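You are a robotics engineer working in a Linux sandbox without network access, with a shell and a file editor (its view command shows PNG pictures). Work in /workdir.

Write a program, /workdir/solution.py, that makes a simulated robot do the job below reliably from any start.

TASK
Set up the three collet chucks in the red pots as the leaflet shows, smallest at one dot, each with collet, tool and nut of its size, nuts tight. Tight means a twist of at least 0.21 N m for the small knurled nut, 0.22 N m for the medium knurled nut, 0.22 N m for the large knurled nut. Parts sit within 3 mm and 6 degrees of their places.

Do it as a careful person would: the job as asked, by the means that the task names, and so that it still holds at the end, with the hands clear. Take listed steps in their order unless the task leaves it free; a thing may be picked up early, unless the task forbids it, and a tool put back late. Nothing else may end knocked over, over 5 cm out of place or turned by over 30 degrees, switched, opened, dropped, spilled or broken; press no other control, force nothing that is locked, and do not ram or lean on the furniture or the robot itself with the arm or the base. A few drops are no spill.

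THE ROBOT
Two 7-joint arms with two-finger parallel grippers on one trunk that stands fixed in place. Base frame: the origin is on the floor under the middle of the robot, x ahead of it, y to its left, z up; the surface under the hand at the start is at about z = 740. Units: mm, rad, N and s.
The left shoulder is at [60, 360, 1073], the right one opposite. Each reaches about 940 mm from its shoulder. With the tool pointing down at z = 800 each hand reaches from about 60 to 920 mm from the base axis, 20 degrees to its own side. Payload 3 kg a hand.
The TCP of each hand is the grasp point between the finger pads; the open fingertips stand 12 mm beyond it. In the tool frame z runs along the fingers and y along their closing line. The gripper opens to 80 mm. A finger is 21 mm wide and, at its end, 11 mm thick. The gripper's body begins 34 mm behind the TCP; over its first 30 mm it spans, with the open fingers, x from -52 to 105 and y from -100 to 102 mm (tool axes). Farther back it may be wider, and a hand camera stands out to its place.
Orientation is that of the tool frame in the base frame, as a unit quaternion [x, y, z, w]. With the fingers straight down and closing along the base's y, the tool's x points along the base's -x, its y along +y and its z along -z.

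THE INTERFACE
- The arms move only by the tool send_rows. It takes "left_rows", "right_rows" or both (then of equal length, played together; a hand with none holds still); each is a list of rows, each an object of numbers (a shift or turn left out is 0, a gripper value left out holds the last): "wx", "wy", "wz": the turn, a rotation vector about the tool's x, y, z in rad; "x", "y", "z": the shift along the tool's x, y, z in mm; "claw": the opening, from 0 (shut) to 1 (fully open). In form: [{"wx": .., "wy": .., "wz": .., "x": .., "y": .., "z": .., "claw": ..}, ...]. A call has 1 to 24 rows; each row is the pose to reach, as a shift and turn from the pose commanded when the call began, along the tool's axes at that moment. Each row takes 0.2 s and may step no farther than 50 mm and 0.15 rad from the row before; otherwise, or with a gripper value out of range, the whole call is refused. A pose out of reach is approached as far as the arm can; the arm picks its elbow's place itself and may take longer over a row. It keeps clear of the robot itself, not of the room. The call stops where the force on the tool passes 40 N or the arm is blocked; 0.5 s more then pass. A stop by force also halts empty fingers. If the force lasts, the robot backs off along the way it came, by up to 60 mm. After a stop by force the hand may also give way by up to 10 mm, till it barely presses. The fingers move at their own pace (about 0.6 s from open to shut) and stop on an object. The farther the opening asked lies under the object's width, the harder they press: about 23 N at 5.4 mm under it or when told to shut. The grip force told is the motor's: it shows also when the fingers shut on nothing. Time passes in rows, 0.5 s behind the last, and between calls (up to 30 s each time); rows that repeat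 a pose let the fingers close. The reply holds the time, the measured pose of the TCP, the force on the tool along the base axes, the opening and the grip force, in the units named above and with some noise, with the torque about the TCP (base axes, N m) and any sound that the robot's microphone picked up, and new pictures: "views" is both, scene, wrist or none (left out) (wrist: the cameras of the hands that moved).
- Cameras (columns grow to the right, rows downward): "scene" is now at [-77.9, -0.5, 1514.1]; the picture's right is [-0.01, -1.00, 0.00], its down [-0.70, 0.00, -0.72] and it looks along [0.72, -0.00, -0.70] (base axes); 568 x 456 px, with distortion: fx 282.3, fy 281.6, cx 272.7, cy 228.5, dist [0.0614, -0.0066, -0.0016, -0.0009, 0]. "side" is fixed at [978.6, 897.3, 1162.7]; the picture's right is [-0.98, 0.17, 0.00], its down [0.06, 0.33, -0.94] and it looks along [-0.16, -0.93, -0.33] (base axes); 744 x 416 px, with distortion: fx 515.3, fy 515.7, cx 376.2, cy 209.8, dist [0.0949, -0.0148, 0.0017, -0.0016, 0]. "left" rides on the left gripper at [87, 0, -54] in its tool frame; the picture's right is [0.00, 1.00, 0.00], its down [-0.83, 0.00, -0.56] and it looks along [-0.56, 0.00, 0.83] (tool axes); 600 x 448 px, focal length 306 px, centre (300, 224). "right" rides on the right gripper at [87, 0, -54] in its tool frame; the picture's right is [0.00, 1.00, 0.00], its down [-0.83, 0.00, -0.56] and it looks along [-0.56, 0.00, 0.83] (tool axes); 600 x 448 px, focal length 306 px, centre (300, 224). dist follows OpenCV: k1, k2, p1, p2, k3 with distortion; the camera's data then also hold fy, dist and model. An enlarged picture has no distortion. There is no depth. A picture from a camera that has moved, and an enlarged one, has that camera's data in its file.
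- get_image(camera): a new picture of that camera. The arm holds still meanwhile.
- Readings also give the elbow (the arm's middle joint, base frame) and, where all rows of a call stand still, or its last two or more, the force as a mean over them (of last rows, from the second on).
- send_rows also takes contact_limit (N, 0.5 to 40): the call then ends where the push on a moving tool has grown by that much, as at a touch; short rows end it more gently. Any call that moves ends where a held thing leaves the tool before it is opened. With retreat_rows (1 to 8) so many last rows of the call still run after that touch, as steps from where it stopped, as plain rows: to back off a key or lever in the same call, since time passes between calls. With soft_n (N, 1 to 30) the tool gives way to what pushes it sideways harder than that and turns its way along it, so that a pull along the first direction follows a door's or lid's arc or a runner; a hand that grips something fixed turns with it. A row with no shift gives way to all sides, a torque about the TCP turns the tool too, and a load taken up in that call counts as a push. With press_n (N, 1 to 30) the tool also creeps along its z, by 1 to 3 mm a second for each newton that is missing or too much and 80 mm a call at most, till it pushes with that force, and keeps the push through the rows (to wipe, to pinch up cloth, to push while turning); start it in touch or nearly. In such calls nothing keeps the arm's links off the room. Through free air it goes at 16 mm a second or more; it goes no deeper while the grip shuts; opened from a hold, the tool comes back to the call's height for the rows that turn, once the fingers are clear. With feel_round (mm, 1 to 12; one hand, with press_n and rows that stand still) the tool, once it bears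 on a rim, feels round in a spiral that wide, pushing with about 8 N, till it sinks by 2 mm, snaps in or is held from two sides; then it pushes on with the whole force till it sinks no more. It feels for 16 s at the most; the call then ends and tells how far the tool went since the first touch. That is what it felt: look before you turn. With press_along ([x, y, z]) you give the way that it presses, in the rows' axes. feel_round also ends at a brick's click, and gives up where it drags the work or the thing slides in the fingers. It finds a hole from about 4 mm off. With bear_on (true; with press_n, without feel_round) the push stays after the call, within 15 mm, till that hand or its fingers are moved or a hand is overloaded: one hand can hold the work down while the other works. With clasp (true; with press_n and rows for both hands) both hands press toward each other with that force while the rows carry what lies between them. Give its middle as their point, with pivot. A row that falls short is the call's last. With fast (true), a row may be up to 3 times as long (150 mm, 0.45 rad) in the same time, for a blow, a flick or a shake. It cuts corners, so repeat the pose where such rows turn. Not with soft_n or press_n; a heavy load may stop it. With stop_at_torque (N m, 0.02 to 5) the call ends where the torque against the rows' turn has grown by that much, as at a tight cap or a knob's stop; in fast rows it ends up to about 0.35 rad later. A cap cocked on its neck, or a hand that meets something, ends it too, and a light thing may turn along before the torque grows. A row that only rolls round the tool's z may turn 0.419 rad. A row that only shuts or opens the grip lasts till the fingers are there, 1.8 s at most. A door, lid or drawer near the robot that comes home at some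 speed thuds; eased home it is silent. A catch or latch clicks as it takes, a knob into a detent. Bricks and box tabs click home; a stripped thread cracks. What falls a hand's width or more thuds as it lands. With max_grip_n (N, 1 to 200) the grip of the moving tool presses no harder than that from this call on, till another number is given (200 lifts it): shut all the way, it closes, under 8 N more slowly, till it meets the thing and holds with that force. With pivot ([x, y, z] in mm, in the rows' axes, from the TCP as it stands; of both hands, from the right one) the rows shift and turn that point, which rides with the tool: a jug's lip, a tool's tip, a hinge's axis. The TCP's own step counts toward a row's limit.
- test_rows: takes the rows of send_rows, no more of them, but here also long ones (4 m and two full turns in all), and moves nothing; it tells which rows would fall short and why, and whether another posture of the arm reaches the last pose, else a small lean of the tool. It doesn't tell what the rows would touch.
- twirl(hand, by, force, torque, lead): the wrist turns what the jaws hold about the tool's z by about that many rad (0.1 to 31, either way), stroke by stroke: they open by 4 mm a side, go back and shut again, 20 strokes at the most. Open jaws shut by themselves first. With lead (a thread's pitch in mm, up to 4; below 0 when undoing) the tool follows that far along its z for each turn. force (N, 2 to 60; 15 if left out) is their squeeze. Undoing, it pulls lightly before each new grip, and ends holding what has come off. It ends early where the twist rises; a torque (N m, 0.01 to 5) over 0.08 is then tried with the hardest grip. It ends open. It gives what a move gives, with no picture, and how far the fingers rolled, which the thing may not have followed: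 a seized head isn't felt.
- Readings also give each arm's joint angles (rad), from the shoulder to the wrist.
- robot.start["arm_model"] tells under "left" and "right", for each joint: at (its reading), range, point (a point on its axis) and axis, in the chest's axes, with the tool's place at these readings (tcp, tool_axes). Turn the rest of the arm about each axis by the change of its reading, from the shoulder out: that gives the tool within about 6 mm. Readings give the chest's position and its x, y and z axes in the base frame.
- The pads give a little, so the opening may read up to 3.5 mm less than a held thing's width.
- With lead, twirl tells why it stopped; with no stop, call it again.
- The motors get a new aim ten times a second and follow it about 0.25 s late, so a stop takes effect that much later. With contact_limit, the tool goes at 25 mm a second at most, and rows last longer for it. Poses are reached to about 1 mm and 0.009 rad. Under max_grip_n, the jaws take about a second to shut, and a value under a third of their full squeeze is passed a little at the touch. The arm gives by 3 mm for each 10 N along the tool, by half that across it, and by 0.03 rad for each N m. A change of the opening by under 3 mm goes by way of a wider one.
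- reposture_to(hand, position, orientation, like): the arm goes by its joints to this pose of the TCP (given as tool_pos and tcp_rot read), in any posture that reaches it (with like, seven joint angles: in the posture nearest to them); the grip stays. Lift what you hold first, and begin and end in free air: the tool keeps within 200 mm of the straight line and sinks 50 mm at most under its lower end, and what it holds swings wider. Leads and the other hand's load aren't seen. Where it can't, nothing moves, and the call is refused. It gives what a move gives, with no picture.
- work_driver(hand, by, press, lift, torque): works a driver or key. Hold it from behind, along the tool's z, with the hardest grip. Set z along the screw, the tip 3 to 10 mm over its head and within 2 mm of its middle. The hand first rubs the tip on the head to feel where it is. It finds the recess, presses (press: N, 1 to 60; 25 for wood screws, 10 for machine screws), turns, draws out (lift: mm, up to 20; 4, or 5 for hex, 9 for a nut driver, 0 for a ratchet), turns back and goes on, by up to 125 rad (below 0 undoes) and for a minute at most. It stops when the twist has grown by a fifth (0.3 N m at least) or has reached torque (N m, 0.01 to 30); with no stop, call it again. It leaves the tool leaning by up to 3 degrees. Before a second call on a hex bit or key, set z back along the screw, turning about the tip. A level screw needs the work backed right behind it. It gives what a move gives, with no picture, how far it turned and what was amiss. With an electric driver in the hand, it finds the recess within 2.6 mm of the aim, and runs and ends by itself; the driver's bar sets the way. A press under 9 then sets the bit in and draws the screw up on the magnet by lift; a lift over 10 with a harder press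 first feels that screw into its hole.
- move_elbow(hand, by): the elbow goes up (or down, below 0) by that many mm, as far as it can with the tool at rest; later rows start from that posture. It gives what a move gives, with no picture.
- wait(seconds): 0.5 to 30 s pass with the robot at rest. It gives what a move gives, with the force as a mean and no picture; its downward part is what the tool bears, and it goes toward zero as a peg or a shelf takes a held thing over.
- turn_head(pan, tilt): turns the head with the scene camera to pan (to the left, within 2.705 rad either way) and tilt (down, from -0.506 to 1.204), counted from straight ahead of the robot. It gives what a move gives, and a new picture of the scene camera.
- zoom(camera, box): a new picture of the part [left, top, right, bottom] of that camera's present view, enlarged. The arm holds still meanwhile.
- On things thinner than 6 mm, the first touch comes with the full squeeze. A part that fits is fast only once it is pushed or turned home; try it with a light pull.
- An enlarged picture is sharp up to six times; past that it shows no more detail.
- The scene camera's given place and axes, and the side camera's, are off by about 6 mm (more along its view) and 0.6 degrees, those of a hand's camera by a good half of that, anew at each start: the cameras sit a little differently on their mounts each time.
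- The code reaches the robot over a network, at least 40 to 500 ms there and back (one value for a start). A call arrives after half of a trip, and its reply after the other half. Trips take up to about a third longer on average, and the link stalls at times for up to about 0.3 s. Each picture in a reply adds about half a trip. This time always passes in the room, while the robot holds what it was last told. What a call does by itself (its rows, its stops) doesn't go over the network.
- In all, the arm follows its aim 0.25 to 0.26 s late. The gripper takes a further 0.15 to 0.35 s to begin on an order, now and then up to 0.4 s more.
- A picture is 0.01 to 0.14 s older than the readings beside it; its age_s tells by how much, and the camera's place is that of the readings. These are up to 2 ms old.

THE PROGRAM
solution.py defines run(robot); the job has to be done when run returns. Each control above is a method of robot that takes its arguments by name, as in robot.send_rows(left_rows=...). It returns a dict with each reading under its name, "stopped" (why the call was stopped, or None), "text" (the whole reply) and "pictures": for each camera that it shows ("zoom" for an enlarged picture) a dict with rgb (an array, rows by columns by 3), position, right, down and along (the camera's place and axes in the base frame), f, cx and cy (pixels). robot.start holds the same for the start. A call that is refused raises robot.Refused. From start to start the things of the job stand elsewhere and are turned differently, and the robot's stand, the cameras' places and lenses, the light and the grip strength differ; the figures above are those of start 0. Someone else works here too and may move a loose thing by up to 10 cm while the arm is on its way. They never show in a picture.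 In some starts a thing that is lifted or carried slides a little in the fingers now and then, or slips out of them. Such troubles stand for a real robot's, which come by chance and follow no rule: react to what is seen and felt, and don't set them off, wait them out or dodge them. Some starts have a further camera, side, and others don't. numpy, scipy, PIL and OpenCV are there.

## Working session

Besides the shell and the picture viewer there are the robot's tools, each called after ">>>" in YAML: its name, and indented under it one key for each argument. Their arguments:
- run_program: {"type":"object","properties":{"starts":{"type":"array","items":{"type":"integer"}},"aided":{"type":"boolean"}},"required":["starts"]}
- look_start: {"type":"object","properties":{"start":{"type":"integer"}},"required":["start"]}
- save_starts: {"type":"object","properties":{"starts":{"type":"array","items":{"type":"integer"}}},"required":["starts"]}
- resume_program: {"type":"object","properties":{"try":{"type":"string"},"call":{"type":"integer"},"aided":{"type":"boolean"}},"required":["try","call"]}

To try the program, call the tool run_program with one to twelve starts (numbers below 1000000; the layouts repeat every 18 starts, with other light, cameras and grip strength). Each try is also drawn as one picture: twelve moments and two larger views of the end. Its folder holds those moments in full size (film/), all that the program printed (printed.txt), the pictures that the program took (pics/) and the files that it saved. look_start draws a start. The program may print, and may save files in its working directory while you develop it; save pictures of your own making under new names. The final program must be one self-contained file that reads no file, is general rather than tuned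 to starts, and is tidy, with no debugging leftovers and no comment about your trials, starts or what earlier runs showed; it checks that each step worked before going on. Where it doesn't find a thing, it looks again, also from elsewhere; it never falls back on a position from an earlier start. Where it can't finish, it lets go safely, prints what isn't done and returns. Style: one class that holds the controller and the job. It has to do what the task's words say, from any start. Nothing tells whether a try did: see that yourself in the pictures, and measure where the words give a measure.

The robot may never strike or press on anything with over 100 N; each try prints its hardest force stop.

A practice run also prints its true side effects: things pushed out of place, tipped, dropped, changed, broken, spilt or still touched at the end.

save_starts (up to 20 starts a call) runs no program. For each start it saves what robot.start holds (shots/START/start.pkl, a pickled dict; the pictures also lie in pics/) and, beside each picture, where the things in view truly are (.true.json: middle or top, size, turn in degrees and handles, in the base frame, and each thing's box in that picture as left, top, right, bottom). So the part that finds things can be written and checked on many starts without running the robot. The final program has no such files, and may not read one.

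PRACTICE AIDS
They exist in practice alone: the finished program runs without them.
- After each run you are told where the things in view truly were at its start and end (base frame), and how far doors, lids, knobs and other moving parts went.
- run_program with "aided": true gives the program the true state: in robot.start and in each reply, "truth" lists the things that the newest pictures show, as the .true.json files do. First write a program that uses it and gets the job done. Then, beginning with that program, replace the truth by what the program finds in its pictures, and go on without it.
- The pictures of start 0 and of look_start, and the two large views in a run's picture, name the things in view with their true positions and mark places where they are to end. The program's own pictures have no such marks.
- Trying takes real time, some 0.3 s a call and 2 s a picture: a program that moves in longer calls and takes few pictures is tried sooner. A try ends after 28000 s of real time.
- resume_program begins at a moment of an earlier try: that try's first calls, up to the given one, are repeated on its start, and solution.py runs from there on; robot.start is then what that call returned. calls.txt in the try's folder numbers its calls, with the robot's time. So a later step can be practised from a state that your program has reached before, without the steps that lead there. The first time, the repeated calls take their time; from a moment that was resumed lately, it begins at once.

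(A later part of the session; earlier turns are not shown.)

```bash
cd /workdir && cat src/c_see.py
```

```text
    # ---------------------------------------------------------------- pictures and outlines

    def view(self, hand, picture, gap=80., shrink=1.):
        """A picture with its camera, its field of edge directions and the pixels clear of the fingers."""
        rgb = np.ascontiguousarray(picture['rgb'])
        small = cv2.resize(rgb, None, fx=1 / shrink, fy=1 / shrink, interpolation=cv2.INTER_AREA)
        axes = Rotation.from_matrix(np.stack([picture[k] for k in ('right', 'down', 'along')], 1)).as_matrix()
        view = Record(hand=hand, picture=picture, gap=gap, rgb=small, told_axes=axes, f=picture['f'] / shrink,
                      told_eye=np.array(picture['position'], float),
                      centre=np.array([picture['cx'], picture['cy']]) / shrink - .5)
        x, y = np.meshgrid(*[(np.arange(n) - c) / view.f for n, c in zip(small.shape[1::-1], view.centre)])
        view.clear = ((y < .26) | (abs(x) < gap / 235 - .012)).astype(np.float32)
        smooth = cv2.GaussianBlur(small.astype(np.float32), (0, 0), .7)
        gx, gy = (cv2.Sobel(smooth, -1, *d, scale=.125) for d in ((1, 0), (0, 1)))
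        a, b = (gx * gx - gy * gy).mean(2), 2 * (gx * gy).mean(2)
        strength = np.hypot(a, b)
        faint = 6 * np.median(strength) + (.025 * cv2.blur(smooth.mean(2), (5, 5))) ** 2 + .5
        scale = view.clear / (cv2.dilate(strength, np.ones((5, 5), np.uint8)) + faint)
        view.edges = np.dstack([a * scale, b * scale, view.clear]).astype(np.float32)
        self.remount([view], self.mount)
        return view

    def remount(self, views, mount):
        """Corrects the told camera poses by the shift and turn of each hand's camera on its mount."""
        self.mount = mount
        for view in views:
            view.eye = view.told_eye + view.told_axes @ mount[view.hand][:3]
            view.axes = view.told_axes @ turn(mount[view.hand][3:])

    @staticmethod
    def project(view, points):
        local = (points - view.eye) @ view.axes
        return view.centre + view.f * local[..., :2] / np.maximum(local[..., 2:], 1.)

    @staticmethod
    def sample(image, pixels):
        return cv2.remap(image, np.ascontiguousarray(pixels, np.float32), None, cv2.INTER_LINEAR)

    @staticmethod
    def unhidden(shape, points, eye):
        """Which points on the solid the eye sees, all in the solid's own frame."""
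        probes = points[:, None] + unit(eye - points)[:, None] * np.geomspace(.8, shape.length, 16)[:, None]
        rows = np.clip(probes[..., 2] * 4 + 4.5, 0, shape.inside.shape[0] - 1).astype(int)
        columns = np.minimum(np.hypot(probes[..., 0], probes[..., 1]) * 4 + .5, shape.inside.shape[1] - 1)
        return ~shape.inside[rows, columns.astype(int)].any(1)

    def outline(self, view, shape, pose):
        """The visible rims and limbs of a solid: points, and tangents as long as the share of each."""
        sight = view.eye - pose.foot
        rise = sight @ pose.axis
        toward = unit(sight - rise * pose.axis + 1e-6)
        frame, away = np.stack([toward, np.cross(pose.axis, toward), pose.axis]), sight @ toward
        r, z, angle, share = shape.rings.T
        c, s = np.cos(angle), np.sin(angle)
        points, tangents = [np.c_[r * c, r * s, z]], [np.c_[-s, c, 0 * c] * share[:, None]]
        r, z, slope, side, share = shape.limbs.T
        c = (r + (rise - z) * slope) / max(away, 1e-3)
        s, exists = side * np.sqrt(np.maximum(1 - c * c, 0)), abs(c) < 1
        points = np.vstack(points + [np.c_[r * c, r * s, z][exists]])
        tangents = np.vstack(tangents + [(np.c_[slope * c, slope * s, 1 + 0 * c] * share[:, None])[exists]])
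        seen = self.unhidden(shape, points, np.array([away, 0, rise]))
        points, tangents = pose.foot + points[seen] @ frame, tangents[seen] @ frame
        seen = self.in_sight(points, view.eye)
        return points[seen], tangents[seen]

    def in_sight(self, points, eye):
        """Which points are not hidden from an eye by the things on the height map."""
        probes = points[..., None, :] + unit(eye - points)[..., None, :] * np.geomspace(2, 120, 10)[:, None]
        return (probes[..., 2] > TABLE + self.heights[self.cells(probes)] - 1).all(-1)

    def trace(self, view, points, tangents):
        """Pixels, normals and lengths (in mm across the line of sight) of a drawn outline."""
        pixels = self.project(view, points)
        along = self.project(view, points + .1 * tangents) - pixels
        sight = unit(points - view.eye)
        return pixels, unit(along)[:, ::-1] * (1, -1), np.linalg.norm(np.cross(tangents, sight), axis=1)

    def support(self, views, draw, shifts=np.zeros((1, 3))):
        """For each shift of an outline: the length of it that lies on edges, and the length in view."""
        found, total = np.zeros(len(shifts)), np.full(len(shifts), 1e-6)
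        for view in views:
            points, tangents = draw(view)
            if len(points):
                pixels, normal, length = self.trace(view, points, tangents)
                middle = points.mean(0)
                moved = self.project(view, middle + shifts) - self.project(view, middle)
                field = self.sample(view.edges, pixels + moved[:, None])
                doubled = np.c_[normal[:, 0] ** 2 - normal[:, 1] ** 2, 2 * normal[:, 0] * normal[:, 1]]
                found += field[..., 0] @ (doubled[:, 0] * length) + field[..., 1] @ (doubled[:, 1] * length)
                total += field[..., 2] @ length
        return found, total

    def misfits(self, view, points, tangents, reach):
        """Distances in pixels to the nearest edges, their change per mm of motion, and their weights."""
        pixels, normal, length = self.trace(view, points, tangents)
        steps = np.arange(-np.ceil(2 * reach + 1), np.ceil(2 * reach + 1) + 1)
        field = self.sample(view.edges, pixels[:, None] + steps[:, None] * normal[:, None])
        nx, ny = normal[:, :1], normal[:, 1:]
        response = field[..., 0] * (nx * nx - ny * ny) + field[..., 1] * 2 * nx * ny
        before, at, after = response[:, :-2], response[:, 1:-1], response[:, 2:]
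        offset = steps[1:-1] + (after - before) / np.maximum(2 * (2 * at - before - after), 1e-6)
        merit = np.where((at > before) & (at >= after) & (at > .15), at / (1 + (offset / reach) ** 2) ** 2, 0)
        best = np.arange(len(points)), merit.argmax(1)
        depth = (points - view.eye) @ view.axes[:, 2]
        slant = ((pixels - view.centre) * normal).sum(1) / view.f
        gradient = (np.c_[normal, -slant] @ view.axes.T) * (view.f / depth)[:, None]
        return np.where(merit[best] > 0, offset[best], 0), gradient, merit[best] * length

    def polish(self, views, shape, pose, freedom, reaches=(2., 1.4, 1., .8)):
        """Draws a pose onto the edges; freedom's rows are the shifts and turns allowed, at their likely size."""
        start, amount = pose, np.zeros(len(freedom))
        pivot = start.foot + start.axis * shape.length * .7
        for reach in np.repeat(reaches, 2):
            matrix, vector = np.eye(len(freedom)), -amount
            for view in views:
                points, tangents = self.outline(view, shape, pose)
                if len(points):
                    offset, gradient, weight = self.misfits(view, points, tangents, reach)
                    jacobian = np.c_[gradient, np.cross(points - pivot, gradient)] @ freedom.T
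                    matrix += jacobian.T @ (jacobian * weight[:, None])
                    vector += jacobian.T @ (offset * weight)
            amount = amount + np.linalg.solve(matrix, vector)
            twist = amount @ freedom
            rotation = turn(twist[3:])
            pose = Record(foot=pivot + twist[:3] + rotation @ (start.foot - pivot), axis=rotation @ start.axis)
        found, total = self.support(views, lambda view: self.outline(view, shape, pose))
        pose.match, pose.merit = found[0] / total[0], (found[0] - .2 * total[0]) / len(views)
        return pose

    # ---------------------------------------------------------------- calibration and fixtures

    def match_features(self, views):
        """Sets the camera mounts so that rays to the same spots meet."""
        rays, marks = [], []
        for view in views:
            spots, described = cv2.SIFT_create(0, 3, .01, 10, 1.6, True).detectAndCompute(
                cv2.cvtColor(view.rgb, cv2.COLOR_RGB2GRAY), view.clear.astype(np.uint8))
            rays.append(np.c_[(np.array([s.pt for s in spots]) - view.centre) / view.f, np.ones(len(spots))])
            marks.append(np.sqrt(described / described.sum(1, keepdims=True)))
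        pairs = []
        for i, j in itertools.combinations(range(len(views)), 2):
            planes = unit(np.cross(views[j].eye - views[i].eye, rays[i] @ views[i].axes.T))
            alike = (marks[i] @ marks[j].T) * (abs(planes @ views[j].axes @ rays[j].T) < .04)
            partner, (second, first) = alike.argmax(1), np.sort(alike, 1)[:, -2:].T
            sure = (alike.argmax(0)[partner] == np.arange(len(partner))) & (first > .9)
            pairs += [(i, j, *rays[i][k], *rays[j][partner[k]])
                      for k in np.flatnonzero(sure & (1 - first < .55 * (1 - second)))]
        pairs, scale = np.array(pairs), np.repeat([1., .002], 3)
        one, other = pairs[:, :2].astype(int).T

        def meet(x):
            self.remount(views, dict(zip(HANDS, x.reshape(2, 6) * scale)))
            eyes, axes = np.array([view.eye for view in views]), np.array([view.axes for view in views])
            a, b = np.einsum('nij,nj->ni', axes[one], pairs[:, 2:5]), np.einsum('nij,nj->ni', axes[other], pairs[:, 5:])
            base, normal = eyes[other] - eyes[one], np.cross(a, b)
            s, t = ((np.cross(base, v) * normal).sum(1) / (normal ** 2).sum(1) for v in (b, a))
            return (base * unit(normal)).sum(1) * CAMERA_FOCAL / np.hypot(s, t), eyes[one] + a * s[:, None], s

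        x = np.zeros(12)
        _, spots, depth = meet(x)
        keep = (depth > 60) & (abs(spots[:, 2] - TABLE - 130) < 170)
        for tolerance in (2., .6, .25):
            fit = least_squares(lambda x: np.r_[meet(x)[0][keep], .03 * x], x, loss='cauchy', f_scale=tolerance)
            x = fit.x
        self.mount_weight = fit.jac.T @ fit.jac / np.outer(np.tile(scale, 2), np.tile(scale, 2))
        meet(x)

    def paint(self, views):
        """Marks the colours in wide views, judged against the blue of the table."""
        for view in views:
            rgb = cv2.GaussianBlur(view.rgb.astype(np.float32), (0, 0), .7)
            view.tone = rgb * np.float32((68, 90, 120) / np.median(rgb[rgb[..., 2] > 1.35 * rgb[..., 0]], 0))
            r, g, b = np.moveaxis(view.tone, 2, 0)
            blue = (b > 1.45 * r) & (b > 1.16 * g) & (g > 1.12 * r) & (b > 45)
            red = r > 1.7 * g
            view.colour = {'blue': blue, 'other': ~blue, 'red': red & (r > 30), 'gold': (g > 1.25 * b) & ~red & (r > 35),
                           'dark': (np.maximum(r, b) < 95) & (b < 1.45 * r) & (r < 1.2 * b)}

    def cover(self, view, things):
        """The pixels that some solids fill, each given as its shape and its pose."""
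        mask = np.zeros(view.clear.shape, np.uint8)
        for shape, pose in things:
            points = placed(shape.cloud[::5], pose)
            if ((points - view.eye) @ view.axes[:, 2] > 20).all():
                cv2.fillConvexPoly(mask, cv2.convexHull(self.project(view, points).round().astype(np.int32)), 1)
        return cv2.dilate(mask, np.ones((3, 3), np.uint8)) > 0

    def mark_changes(self, views):
        """Marks what has come since the first survey, and blanks out the things whose places are known."""
        known = [(self.pot_shape, self.pot_pose(place)) for place in self.pots]
        known += [(part.shape, part.pose) for part in self.parts.values() if part.pose]
        gone = [(part.shape, part.first) for part in self.parts.values()
                if part.first and (part.pose or self.ground[self.cells(part.first.foot)])]
        self.remount(self.first_survey, self.mount)
        for view, old in zip(views, self.first_survey):
            warp = self.plane(view, 0) @ np.linalg.inv(self.plane(old, 0))
            before, near = cv2.warpPerspective(old.tone, warp, old.clear.shape[::-1]), np.ones((3, 3), np.uint8)
            change = np.maximum(view.tone - cv2.dilate(before, near), cv2.erode(before, near) - view.tone).max(2)
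            view.colour['new'] = (change > .14 * before.max(2) + 3) & ~view.colour['blue'] & ~self.cover(view, gone)
            view.clear = view.clear * ~self.cover(view, known)

    @staticmethod
    def plane(view, height):
        """The homography from the grid at a height over the table to a picture."""
        lens = np.array([[view.f, 0, view.centre[0]], [0, view.f, view.centre[1]], [0, 0, 1]])
        return lens @ view.axes.T @ np.c_[np.eye(3)[:, :2] * CELL, np.r_[CORNER, TABLE + height] - view.eye]

    def vote(self, views, colour, height):
        """For each cell at a height over the table: the share of the views that show a colour there."""
        votes = sum(cv2.warpPerspective(np.dstack([view.colour[colour] * view.clear, view.clear]),
                                        self.plane(view, height), GRID[::-1],
                                        flags=cv2.INTER_LINEAR | cv2.WARP_INVERSE_MAP) for view in views)
        return votes[..., 0] / np.maximum(votes[..., 1], 2.5)

    @staticmethod
    def peaks(image, radius, least):
        """The places where a map, averaged over a disc, is highest; the best come first."""
        disc = cv2.getStructuringElement(cv2.MORPH_ELLIPSE, (2 * round(radius / CELL) + 1,) * 2)
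        mean = cv2.GaussianBlur(cv2.filter2D(image.astype(np.float32), -1, disc / disc.sum()), (0, 0), 1)
        rows, columns = np.nonzero((mean > least) & (mean >= cv2.dilate(mean, disc)))
        order = np.argsort(-mean[rows, columns])
        return CORNER + CELL * np.c_[columns, rows][order]

    def find_pots(self, views):
        spots = self.peaks(self.vote(views, 'red', POT_TOP - 20) ** 2, POT_RADIUS, .3)[:8]
        rows = [(np.linalg.norm(a + c - 2 * b) + abs(np.linalg.norm(c - a) - 2 * POT_PITCH), a, b, c)
                for a, b, c in itertools.permutations(spots, 3)]
        error, *pots = min(rows, key=lambda row: row[0], default=(np.inf,))
        if error > 25:
            raise Trouble('the pots were not found')
        self.pots = np.array([self.polish(views, self.pot_shape, self.pot_pose(pot), 5 * np.eye(6)[:2],
                                          (4., 2., 1.)).foot[:2] for pot in pots])

    def read_dots(self, views):
        """Puts the pots in the order of the dots on the plate beside them."""
        along, across = heading(self.row), heading(self.row + np.pi / 2)
        rim, tangents = DOT_RADIUS * heading(YAWS), heading(YAWS + np.pi / 2)

        def seen(pot, count, side):
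            middle = self.pot_pose(self.pots[pot]).foot + across * DOT_OFFSET * side
            points = np.vstack([middle + along * DOT_PITCH * (dot - (count - 1) / 2) + rim for dot in range(count)])
            return self.support(views, lambda view: (points, np.tile(tangents, (count, 1))))[0][0]

        marks = {key: seen(*key) for key in itertools.product(range(3), (1, 2, 3), (-1, 1))}
        order, _ = max(itertools.product(itertools.permutations(range(3)), (-1, 1)),
                       key=lambda way: sum(marks[pot, count, way[1]] for count, pot in enumerate(way[0], 1)))
        self.pots = self.pots[list(order)]

    def refine_mounts(self, views):
        """Fits the camera mounts and the pots' places together to the pots' edges."""
        prior = np.concatenate([self.mount[hand] for hand in HANDS])
        self.heights = np.where(self.heights > POT_TOP + 1, self.heights, 0)
        for reach in (3., 3., 2., 1.5, 1., 1., .8, .8):
            mounts = np.concatenate([self.mount[hand] for hand in HANDS])
            matrix, vector = np.eye(18) * 1e-3, np.zeros(18)
            matrix[:12, :12] += self.mount_weight
            vector[:12] = self.mount_weight @ (prior - mounts)
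            for view, (pot, place) in itertools.product(views, enumerate(self.pots)):
                points, tangents = self.outline(view, self.pot_shape, self.pot_pose(place))
                offset, gradient, weight = self.misfits(view, points, tangents, reach)
                jacobian, first = np.zeros((len(points), 18)), 6 * list(HANDS).index(view.hand)
                jacobian[:, first:first + 6] = -np.c_[gradient @ view.axes,
                                                      np.cross(points - view.eye, gradient) @ view.axes]
                jacobian[:, 12 + 2 * pot:14 + 2 * pot] = gradient[:, :2]
                matrix += jacobian.T @ (jacobian * weight[:, None])
                vector += jacobian.T @ (offset * weight)
            step = np.linalg.solve(matrix, vector)
            self.remount(views, dict(zip(HANDS, (mounts + step[:12]).reshape(2, 6))))
            self.pots = self.pots + step[12:].reshape(3, 2)
        self.row = np.arctan2(*(self.pots[2] - self.pots[0])[::-1])

    def pot_pose(self, place):
        return Record(foot=np.r_[place, TABLE + PLATE[2]], axis=UP)

    def find_rectangle(self, image, length, width, band, open_back=False):
        """Where a filled rectangle stands out best from a clear band round it (or round its front half)."""
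        u, v, band, span = *np.round(np.array([length / 2, width / 2, band]) / CELL).astype(int), 300
        inner, outer = (u, v, 0 if open_back else v), (u + band, v + band, 0 if open_back else v + band)

        def best(yaw):
            axes = turn(UP * yaw)[:2, :2]
            origin = (self.pots[1] - CORNER) / CELL - axes @ (span, span)
            turned = cv2.warpAffine(image, np.c_[axes, origin], (2 * span, 2 * span),
                                    flags=cv2.INTER_LINEAR | cv2.WARP_INVERSE_MAP)
            sums = [cv2.boxFilter(turned, -1, (2 * a + 1, b + c + 1), anchor=(a, b), normalize=False)
                    for a, b, c in (inner, outer)]
            areas = [float((2 * a + 1) * (b + c + 1)) for a, b, c in (inner, outer)]
            _, score, _, cell = cv2.minMaxLoc(sums[0] / areas[0] - (sums[1] - sums[0]) / (areas[1] - areas[0]))
            return Record(score=score, yaw=yaw, at=CORNER + CELL * (origin + axes @ cell))

        rough = max(map(best, np.radians(np.arange(0, 360 if open_back else 180, 4))), key=lambda r: r.score)
        return max(map(best, rough.yaw + np.radians(np.arange(-3, 3.1, .5))), key=lambda r: r.score)

    @staticmethod
    def local(place):
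        """The grid's coordinates along and across something that stands at place.at, turned by place.yaw."""
        y, x = np.ogrid[:GRID[0], :GRID[1]]
        x, y = CORNER[0] + CELL * x - place.at[0], CORNER[1] + CELL * y - place.at[1]
        return x * np.cos(place.yaw) + y * np.sin(place.yaw), y * np.cos(place.yaw) - x * np.sin(place.yaw)

    def footprint(self, place, length, width):
        u, v = self.local(place)
        return (abs(u) <= length / 2) & (abs(v) <= width / 2)

    def find_fixtures(self, views):
        """The table's extent, the leaflet's stand and the racks, as a map of heights."""
        blue = cv2.morphologyEx((self.vote(views, 'blue', 0) > .6).astype(np.uint8), cv2.MORPH_OPEN, np.ones((9, 9)))
        self.bench = cv2.fillConvexPoly(np.zeros(GRID, np.uint8), cv2.convexHull(cv2.findNonZero(blue)), 1) > 0
        taken = self.vote(views, 'other', 3) ** 3
        stand = self.find_rectangle(taken, LEAFLET_WIDTH, LEAFLET_DEPTH, 16, open_back=True)
        if heading(stand.yaw + np.pi / 2)[:2] @ (stand.at - self.pots[1]) < 0:
            stand.yaw += np.pi
        depth = self.local(stand)[1] + LEAFLET_DEPTH / 2
        self.leaflet = self.footprint(stand, LEAFLET_WIDTH + 4, LEAFLET_DEPTH + 4)
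        self.ground = np.float32(self.leaflet * np.clip((depth + 4) * np.tan(LEAFLET_SLOPE), 1, LEAFLET_HEIGHT))
        plate = self.footprint(Record(at=self.pots.mean(0), yaw=self.row), *PLATE[:2])
        self.ground[plate] = PLATE[2]
        taken[self.leaflet | plate | ~self.bench] = 0
        places = []
        for rack in RACKS.values():
            places.append(self.find_rectangle(taken, *rack.foot[:2], 8))
            taken[self.footprint(places[-1], *rack.foot[:2])] = 0
        if min(place.score for place in places + [stand]) < .4:
            raise Trouble('the racks and the leaflet were not all found')

        def top_edges(rack, place):
            along, across = heading(place.yaw), heading(place.yaw + np.pi / 2)
            points = [np.r_[place.at, TABLE + rack.block[2]] + along * u + across * side * rack.block[1] / 2
                      for u in np.linspace(-.45, .45, 20) * rack.block[0] for side in (-1, 1)]
            found, total = self.support(views, lambda view: (np.array(points), np.tile(along, (40, 1))),
                                        across * np.arange(-2, 2.1, .5)[:, None])
            return (found / total).max()

        places = max((places, [places[0], places[2], places[1]]),
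                     key=lambda way: sum(map(top_edges, RACKS.values(), way)))
        for (kind, rack), place in zip(RACKS.items(), places):
            self.holes[kind] = place.at + heading(place.yaw)[:2] * rack.pitch * np.array([[-1], [0], [1]])
            for length, width, height in (rack.foot, rack.block):
                self.ground[self.footprint(place, length, width)] = height
        for place in self.pots:
            u, v = self.local(Record(at=place, yaw=self.row))
            self.ground[np.hypot(u, v) <= POT_RADIUS] = POT_TOP
            self.ground[(abs(u) < 8) & (abs(abs(v) - KEY_OFFSET) < 4.5)] = POT_TOP + KEY_HEIGHT
```

```bash
cd /workdir && cat src/d_parts.py
```

```text
    # ---------------------------------------------------------------- finding parts

    @staticmethod
    def cells(points):
        cell = np.round((points[..., :2] - CORNER) / CELL).astype(int)
        return np.clip(cell[..., 1], 0, GRID[0] - 1), np.clip(cell[..., 0], 0, GRID[1] - 1)

    @staticmethod
    def middle(part, pose=None):
        pose = pose or part.pose
        return pose.foot + pose.axis * (np.mean(FLANGE) if part.kind == 'chuck' else part.shape.length / 2)

    @staticmethod
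    def lying_tilt(part):
        """The tilt at which a part lies on a level surface."""
        (r, z), tilts = part.shape.skin.T, np.radians(np.arange(70, 90.1, .5))[:, None]
        return tilts[(np.cos(tilts) * (part.shape.length * .45 - z) + np.sin(tilts) * r).max(1).argmin(), 0]

    def rest_pose(self, part, place, height, tilt=0., azimuth=0.):
        """The pose with the part's middle over a place and its lowest point at a height."""
        r, z = part.shape.skin.T
        pose = Record(foot=np.zeros(3), axis=tilted(tilt, azimuth))
        pose.foot = np.r_[place[:2] - self.middle(part, pose)[:2],
                          TABLE + height - (z * np.cos(tilt) - r * np.sin(tilt)).min()]
        return pose

    def scan(self, views, part, poses, spread, step):
        """Slides each pose over the table to where it meets the most edges; the best come first."""
        steps = np.arange(-spread, spread + .1, step)
        shifts, tried = np.array([(x, y, 0) for x in steps for y in steps]), []
        for pose in poses:
            found, total = self.support(views, lambda view: self.outline(view, part.shape, pose), shifts)
            merit = found - .15 * total
            tried.append(Record(foot=pose.foot + shifts[merit.argmax()], axis=pose.axis, merit=merit.max()))
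        return sorted(tried, key=lambda pose: -pose.merit)

    def settle(self, stages, part, pose, rests=True):
        """Polishes a pose from coarse views to fine; one that rests leaves its rest only if that fits better."""
        loose, upright, free = np.diag([4, 4, 4, .1, .1, .1]), abs(pose.axis[2]) > .99, pose
        for views in stages:
            pose = self.polish(views, part.shape, pose, loose[[0, 1, 5]], (1.6, 1.))
            free = self.polish(views, part.shape, free, loose, (1.6, 1.))
        if part.kind == 'tool' and upright:
            return pose
        moved = np.linalg.norm(free.axis - pose.axis) > .025 or abs(free.foot[2] - pose.foot[2]) > 1.2
        if free.match > pose.match + rests * (.04 if upright else .02) and (moved or not rests):
            pose = free
        if part.kind == 'tool':
            # A straight edge of a fixture fits a lying tool too, but goes on beyond its ends.
            found, total = self.support(stages[-1], lambda view: self.outline(view, part.shape, pose),
                                        pose.axis * part.shape.length * np.array([[-.6], [.6]]))
            ends = np.clip(2.5 * (1 - (found / total).max() / max(pose.match, .01)), 0, 1)
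            pose.match, pose.merit = pose.match * ends, pose.merit - abs(pose.merit) * (1 - ends)
        return pose

    def credible(self, views, part, pose):
        """Whether a fit has edges enough and the right colour: collets are gold, and nothing else is."""
        points, colours = placed(part.shape.cloud[::9] * (.8, .8, 1), pose), []
        for view in views:
            colours += list(self.sample(view.rgb, self.project(view, points)[None])[0][self.in_sight(points, view.eye)])
        gold = sum(red > 1.3 * blue + 1 for red, _, blue in colours) > len(colours) / 2
        return pose.match > SEEN and pose.merit > LEAST_MERIT[part.kind] and gold == (part.kind == 'collet')

    def identify(self, stages, parts, place, lengthwise=None):
        """For each of some parts of one kind, its best pose near a place, if any; lengthwise hints at its azimuth."""
        kind, found = parts[0].kind, []
        height, tilts = float(self.heights[self.cells(place)]), (0, np.pi)[:1 + (kind in ('collet', 'nut'))]
        in_pot = np.linalg.norm(self.pots - place, axis=1).min() < 12
        in_rack = kind in RACKS and np.linalg.norm(self.holes[kind] - place, axis=1).min() < 8
        for part in parts:
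            heights = [RACKS[kind].floor if in_rack else height]
            if in_pot:
                heights = SEAT_TOP[kind] - part.shape.length + np.array([-6, -3] * (kind == 'nut') + [0, 4, 7, 12, 18])
            poses = [self.rest_pose(part, place, h, tilt) for h in heights for tilt in tilts]
            found.append([self.settle(stages[1:], part, pose, not in_pot)
                          for pose in self.scan(stages[1], part, poses, 2 if in_pot else 10, .8)[:2]])
        standing = lengthwise is None and any(pose.match > PLAIN and self.credible(stages[0], part, pose)
                                              for part, poses in zip(parts, found) for pose in poses)
        if not standing and not (kind == 'tool' and (in_rack or in_pot)):
            part, azimuths = parts[len(parts) // 2], np.radians(np.arange(0, 360, 4 if kind == 'tool' else 8))
            if lengthwise is not None:
                azimuths = azimuths[abs(wrap(azimuths - lengthwise, np.pi)) < .25]
            poses = [self.rest_pose(part, place, height, self.lying_tilt(part) - raised, azimuth)
                     for raised in (0, .25, .5, .75)[:4 if kind == 'chuck' else 2] for azimuth in azimuths]
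            rough = [(self.middle(part, pose), np.arccos(pose.axis[2]), np.arctan2(pose.axis[1], pose.axis[0]))
                     for pose in self.scan(stages[0], part, poses, 18, 1.8)[:4]]
            for middle, tilt, azimuth in rough + [(*rough[0][:2], rough[0][2] + np.pi)]:
                for other, poses in zip(parts, found):
                    pose = self.rest_pose(other, middle, height,
                                          tilt + self.lying_tilt(other) - self.lying_tilt(part), azimuth)
                    poses.append(self.settle(stages, other, self.scan(stages[0], other, [pose], 5, 1)[0]))
        return [max((pose for pose in poses if self.credible(stages[0], part, pose)),
                    key=lambda pose: pose.merit, default=None) for part, poses in zip(parts, found)]

    def find_slots(self, views, part, pose):
        """The azimuth of the slots in the flange of a standing chuck: where their edges show and the rims do not."""
        half, steps = SLOT_HALF_WIDTH, (np.arange(6)[:, None] + .5) / 6
        mouth, arc = np.sqrt(FLANGE_RADIUS ** 2 - half ** 2), np.linspace(-.28, .28, 6)
        corners = np.array([(mouth, -half, 0), (SLOT_FLOOR, -half, 0), (SLOT_FLOOR, half, 0), (mouth, half, 0)])
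        lines = [(a + UP * z, b + UP * z) for z in FLANGE for a, b in zip(corners, corners[1:])]
        lines += [(corner + UP * FLANGE[0], corner + UP * FLANGE[1]) for corner in corners[::3]]
        notch = np.vstack([a + (b - a) * steps for a, b in lines]), np.repeat([(b - a) / 6 for a, b in lines], 6, 0)
        rims = (np.vstack([FLANGE_RADIUS * heading(arc) + UP * z for z in np.add(FLANGE, (.6, -.7))]),
                2.7 * np.tile(heading(arc + np.pi / 2), (2, 1)))
        upright = turn(np.cross(UP, pose.axis))

        def found(azimuth, points, tangents):
            def draw(view):
                eye = (view.eye - pose.foot) @ frame
                top = points * (1, 1, 0) + UP * np.maximum(points[:, 2:], FLANGE[1])
                seen = self.unhidden(part.shape, top, eye) & ((points[:, 2] > FLANGE[1] - 1) | (eye[0] > abs(eye[1])))
                return pose.foot + points[seen] @ frame.T, tangents[seen] @ frame.T

            length = 0
            for frame in (upright @ turn(UP * azimuth), upright @ turn(UP * (azimuth + np.pi))):
                on_edges, total = self.support(views, draw)
                length += on_edges[0] - .15 * total[0]
            return length

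        azimuths = np.radians(np.arange(0, 180, 1.5))
        score = np.array([found(azimuth, *notch) - found(azimuth, *rims) for azimuth in azimuths])
        near = azimuths[score.argmax()] + np.radians(np.arange(-3, 3.1, .25))
        return near[np.convolve([found(azimuth, *notch) for azimuth in near], np.hanning(9), 'same').argmax()]

    def snap(self, hand, box=None):
        """A picture from a hand at rest, whole or enlarged, its camera placed by the reading of the TCP."""
        self.call('wait', seconds=.5)
        reply = self.call('zoom', camera=hand, box=box) if box else self.call('get_image', camera=hand)
        picture = dict(reply['pictures']['zoom' if box else hand])
        axes = np.stack([picture[key] for key in ('right', 'down', 'along')], 1)
        picture['position'] = self.tool(hand)[0] + axes @ (CAMERA_AT @ CAMERA_AXES)
        return picture

    def survey(self):
        """Wide pictures of the table from both hands."""
        views = []
        for hand in HANDS:
            self.go(hand, self.stance(hand) + RISE * max(PARK[2] - self.stance(hand)[2], 0))
        for hand, side in HANDS.items():
            for x, y, yaw, lean in SURVEY:
                angles = yaw * side, np.radians(lean), 0
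                self.travel(hand, np.r_[(x, y * side, SURVEY_HEIGHT) - attitude(angles) @ CAMERA_AT, angles], gap=80)
                views.append(self.view(hand, self.snap(hand)))
        self.paint(views)
        return views

    def spot(self, kind, place, height, lengthwise=None):
        part = self.parts[kind, 1]
        return Record(kind=kind, place=place, lengthwise=lengthwise, shape=part.shape,
                      pose=self.rest_pose(part, place, height))

    def find_spots(self, views):
        """Notes where the colours say that parts may be, the likeliest of each kind first."""
        free = (cv2.erode(self.bench.astype(np.uint8), np.ones((15, 15), np.uint8)) > 0) & ~self.leaflet
        table = free & (self.ground == 0)
        seeds = [('chuck', self.peaks(self.vote(views, 'dark', 26) * table, 18, .3)),
                 ('chuck', self.peaks(self.vote(views, 'dark', 62) * free, 20, .45)),
                 ('collet', self.peaks(self.vote(views, 'gold', 16) * free, 7, .35)),
                 ('tool', self.holes['tool']),
                 ('nut', self.peaks(self.vote(views, 'dark', 14) * table, 13, .5))]
        self.spots = []
        self.chart()
        spots = []
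        for kind, places in seeds:
            for place in places:
                floor = RACKS[kind].floor if kind in RACKS and self.ground[self.cells(place)] > PLATE[2] else 0
                spot = self.spot(kind, place, floor)
                fits = [(self.scan(views, part, [self.rest_pose(part, place, floor)], 4.5, 1.5)[0], part.shape)
                        for part in self.parts.values() if part.kind == kind]
                spot.pose, spot.shape = max(fits, key=lambda fit: fit[0].merit)
                spots.append(spot)
        standing = [spot for spot in spots if spot.pose.merit > 0]
        spots = sorted(standing, key=lambda spot: -spot.pose.merit) + [
            spot for spot in spots if all(np.linalg.norm(spot.place - other.place) > 20 for other in standing)]
        self.spots = [spot for spot in spots if not self.explained(spot)]
        self.chart()

    def new_spots(self, views, kind):
        """The places, other than those of known parts, where something has come since the first survey."""
        votes = np.max([self.vote(views, 'new', height) * (abs(self.ground + 8 - height) < 9)
                        for height in (5, 14, 20, 38, 64)], 0) * self.bench
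        joined = cv2.morphologyEx((votes > .42).astype(np.uint8), cv2.MORPH_CLOSE, np.ones((3, 3), np.uint8))
        count, labels = cv2.connectedComponents(joined)
        weights, spots = np.bincount(labels.ravel(), votes.ravel(), count) * (np.arange(count) > 0), []
        for label in np.argsort(-weights)[:min((weights > 8).sum(), 4)]:
            points = CORNER + CELL * np.argwhere(labels == label)[:, ::-1]
            spread, axes = np.linalg.eigh(np.cov(points.T))
            slender = kind == 'tool' and spread[1] > 5 * spread[0]
            spots.append(self.spot(kind, points.mean(0), np.median(self.ground[labels == label]),
                                   np.arctan2(axes[1, 1], axes[0, 1]) if slender else None))
        return spots

    def explained(self, spot):
        """Whether a known part stands or lies at a spot, other than a seated one that may carry what is sought."""
        for part in self.parts.values():
            if part.pose and not (part.done and part.kind != spot.kind):
                offset, axis = spot.place - part.pose.foot[:2], part.pose.axis[:2]
                along = np.clip(offset @ axis / max(axis @ axis, 1e-6), 0, part.shape.length)
                if np.linalg.norm(offset - along * axis) < part.shape.radius + 3:
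                    return True
        return False

    def vantage(self, spot, slant, hands=HANDS, unlike=(), distances=(190., 270.)):
        """A hand and a stance from which its camera sees a spot at a slant, best from a new direction."""
        yaw, lean, distance = (a.ravel() for a in np.meshgrid(YAWS, (0, .3, -.25), distances))
        eyes = spot + distance[:, None] * tilted(slant, yaw + np.pi)
        ring = spot + 12 * heading(YAWS[::3])
        cost = abs(lean) * 2 + (distance - distances[0]) / 60 + sum(1 + np.cos(yaw - other) for other in unlike)
        cost += 6 * (1 - np.array([self.in_sight(ring, eye).mean() for eye in eyes]))
        cost[abs(slant + lean - CAMERA_PITCH + .16) > .32] = np.inf
        angles, choices = np.c_[yaw, lean, 0 * yaw], []
        for hand in hands:
            stances = np.c_[eyes - attitude(angles) @ CAMERA_AT, angles]
            total = cost + self.strain(hand, stances)
            away = abs(stances - self.stance(hand))
            total += away[:, 3] * .5 + np.linalg.norm(away[:, :3], axis=1) / 400 + self.parked(hand)
            total[self.headroom(hand, stances, 80., WIDE) < 0] = np.inf
            choices += [(total[i], hand, stances[i]) for i in np.flatnonzero(np.isfinite(total))]
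        for _, hand, stance in sorted(choices, key=lambda choice: choice[0])[:8]:
            if self.reachable(hand, stance):
                return hand, stance
        raise Trouble('no place to look from')

    def shoot(self, hand, spot, extent):
        """An enlarged picture round a spot, as views from coarse to fine."""
        place, axes = self.tool(hand)
        *across, depth = ((spot - place) @ axes - CAMERA_AT) @ CAMERA_AXES
        pixel = np.array(across) * CAMERA_FOCAL / depth + PICTURE / 2
        half = PICTURE / 2 * np.clip(extent * CAMERA_FOCAL / depth / (PICTURE[1] / 2), 1 / 6, 1)
        pixel = np.clip(pixel, half, PICTURE - half)
        picture = self.snap(hand, [round(v) for v in (*pixel - half, *pixel + half)])
        return [self.view(hand, picture, self.state[f'{hand}_finger_gap'], max(picture['f'] / depth / density, 1))
                for density in (.8, 1.6, 3.4)]

    def inspect(self, spot, parts, lengthwise=None):
        """Looks closely at a spot from two sides, and gives the shots and the best pose there for each part."""
        self.chart(parts[0] if len(parts) == 1 else None)
        shots, yaws = [], []
        for slant in (.7, .25):
            hand, stance = self.vantage(spot, slant, unlike=yaws)
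            self.travel(hand, stance, gap=80)
            shots.append(self.shoot(hand, spot, parts[-1].shape.length * .55 + 22))
            yaws.append(stance[3])
        return shots, self.identify(list(zip(*shots)), parts, spot[:2], lengthwise)

    def calibrate(self):
        """Surveys the table, sets the cameras right and finds the fixtures."""
        views = self.first_survey = self.survey()
        self.match_features(views)
        self.find_pots(views)
        self.refine_mounts(views)
        self.find_fixtures(views)
        self.find_spots(views)
        close = []
        for hand in reversed(HANDS):
            yaws = []
            for slant in (.7, .25, .7, .25):
                hand, stance = self.vantage(np.r_[self.pots[1], TABLE + POT_TOP + 15], slant, [hand], yaws)
                self.travel(hand, stance)
                close.append(self.shoot(hand, np.r_[self.pots[1], TABLE + POT_TOP / 2], 115)[-1])
                yaws.append(stance[3])
        self.refine_mounts(views + close)
        self.read_dots(close)

    def accept(self, part, pose, shots):
        part.pose, part.first, part.doubtful, pose.slots = pose, part.first or pose, False, None
        if part.kind == 'chuck' and pose.axis[2] > .99:
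            pose.slots = self.find_slots([shot[-1] for shot in shots], part, pose)

    def try_spots(self, kind, spots):
        """Inspects spots until all parts of a kind are known, sharing the sizes out among what is seen."""
        parts = [part for part in self.parts.values() if part.kind == kind and not part.done]
        known, sightings, worth, shares = [part.pose for part in parts], [], [], []
        for spot in spots:
            if all(part.pose for part in parts) or self.explained(spot):
                continue
            try:
                sightings.append(self.inspect(np.r_[spot.place, self.middle(parts[0], spot.pose)[2]], parts, spot.lengthwise))
            except Trouble as trouble:
                print(f'{trouble}; looking at the next place')
                continue
            worth.append([pose.merit if pose and (pose.match > PLAIN or not before) else 0
                          for pose, before in zip(sightings[-1][1], known)])
            shares = [(i, j) for i, j in zip(*linear_sum_assignment(worth, maximize=True)) if worth[i][j] > 0]
            for j, part in enumerate(parts):
                part.pose = next((sightings[i][1][j] for i, share in shares if share == j), known[j])
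        for i, j in shares:
            self.accept(parts[j], sightings[i][1][j], sightings[i][0])
        self.spots = [spot for spot in self.spots if spot.kind != kind and not self.explained(spot)]

    def look_again(self, part):
        """Inspects a part where it is thought to be; it is lost if it is not seen there."""
        shots, (pose,) = self.inspect(self.middle(part), [part])
        if pose:
            self.accept(part, pose, shots)
        else:
            part.pose = None

    def search(self, kind):
        """Finds the lost parts of a kind, with a new survey if the noted spots do not hold them."""
        parts = [part for part in self.parts.values() if part.kind == kind]
        self.try_spots(kind, [spot for spot in self.spots if spot.kind == kind])
        if not all(part.pose for part in parts):
            views = self.survey()
            self.mark_changes(views)
            self.find_spots(views)
            pots = [self.spot(kind, self.pots[part.size], SEAT_TOP[kind] - part.shape.length)
                    for part in sorted(parts, key=lambda part: bool(part.pose))]
            self.try_spots(kind, self.new_spots(views, kind) + [spot for spot in self.spots if spot.kind == kind] + pots)
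```

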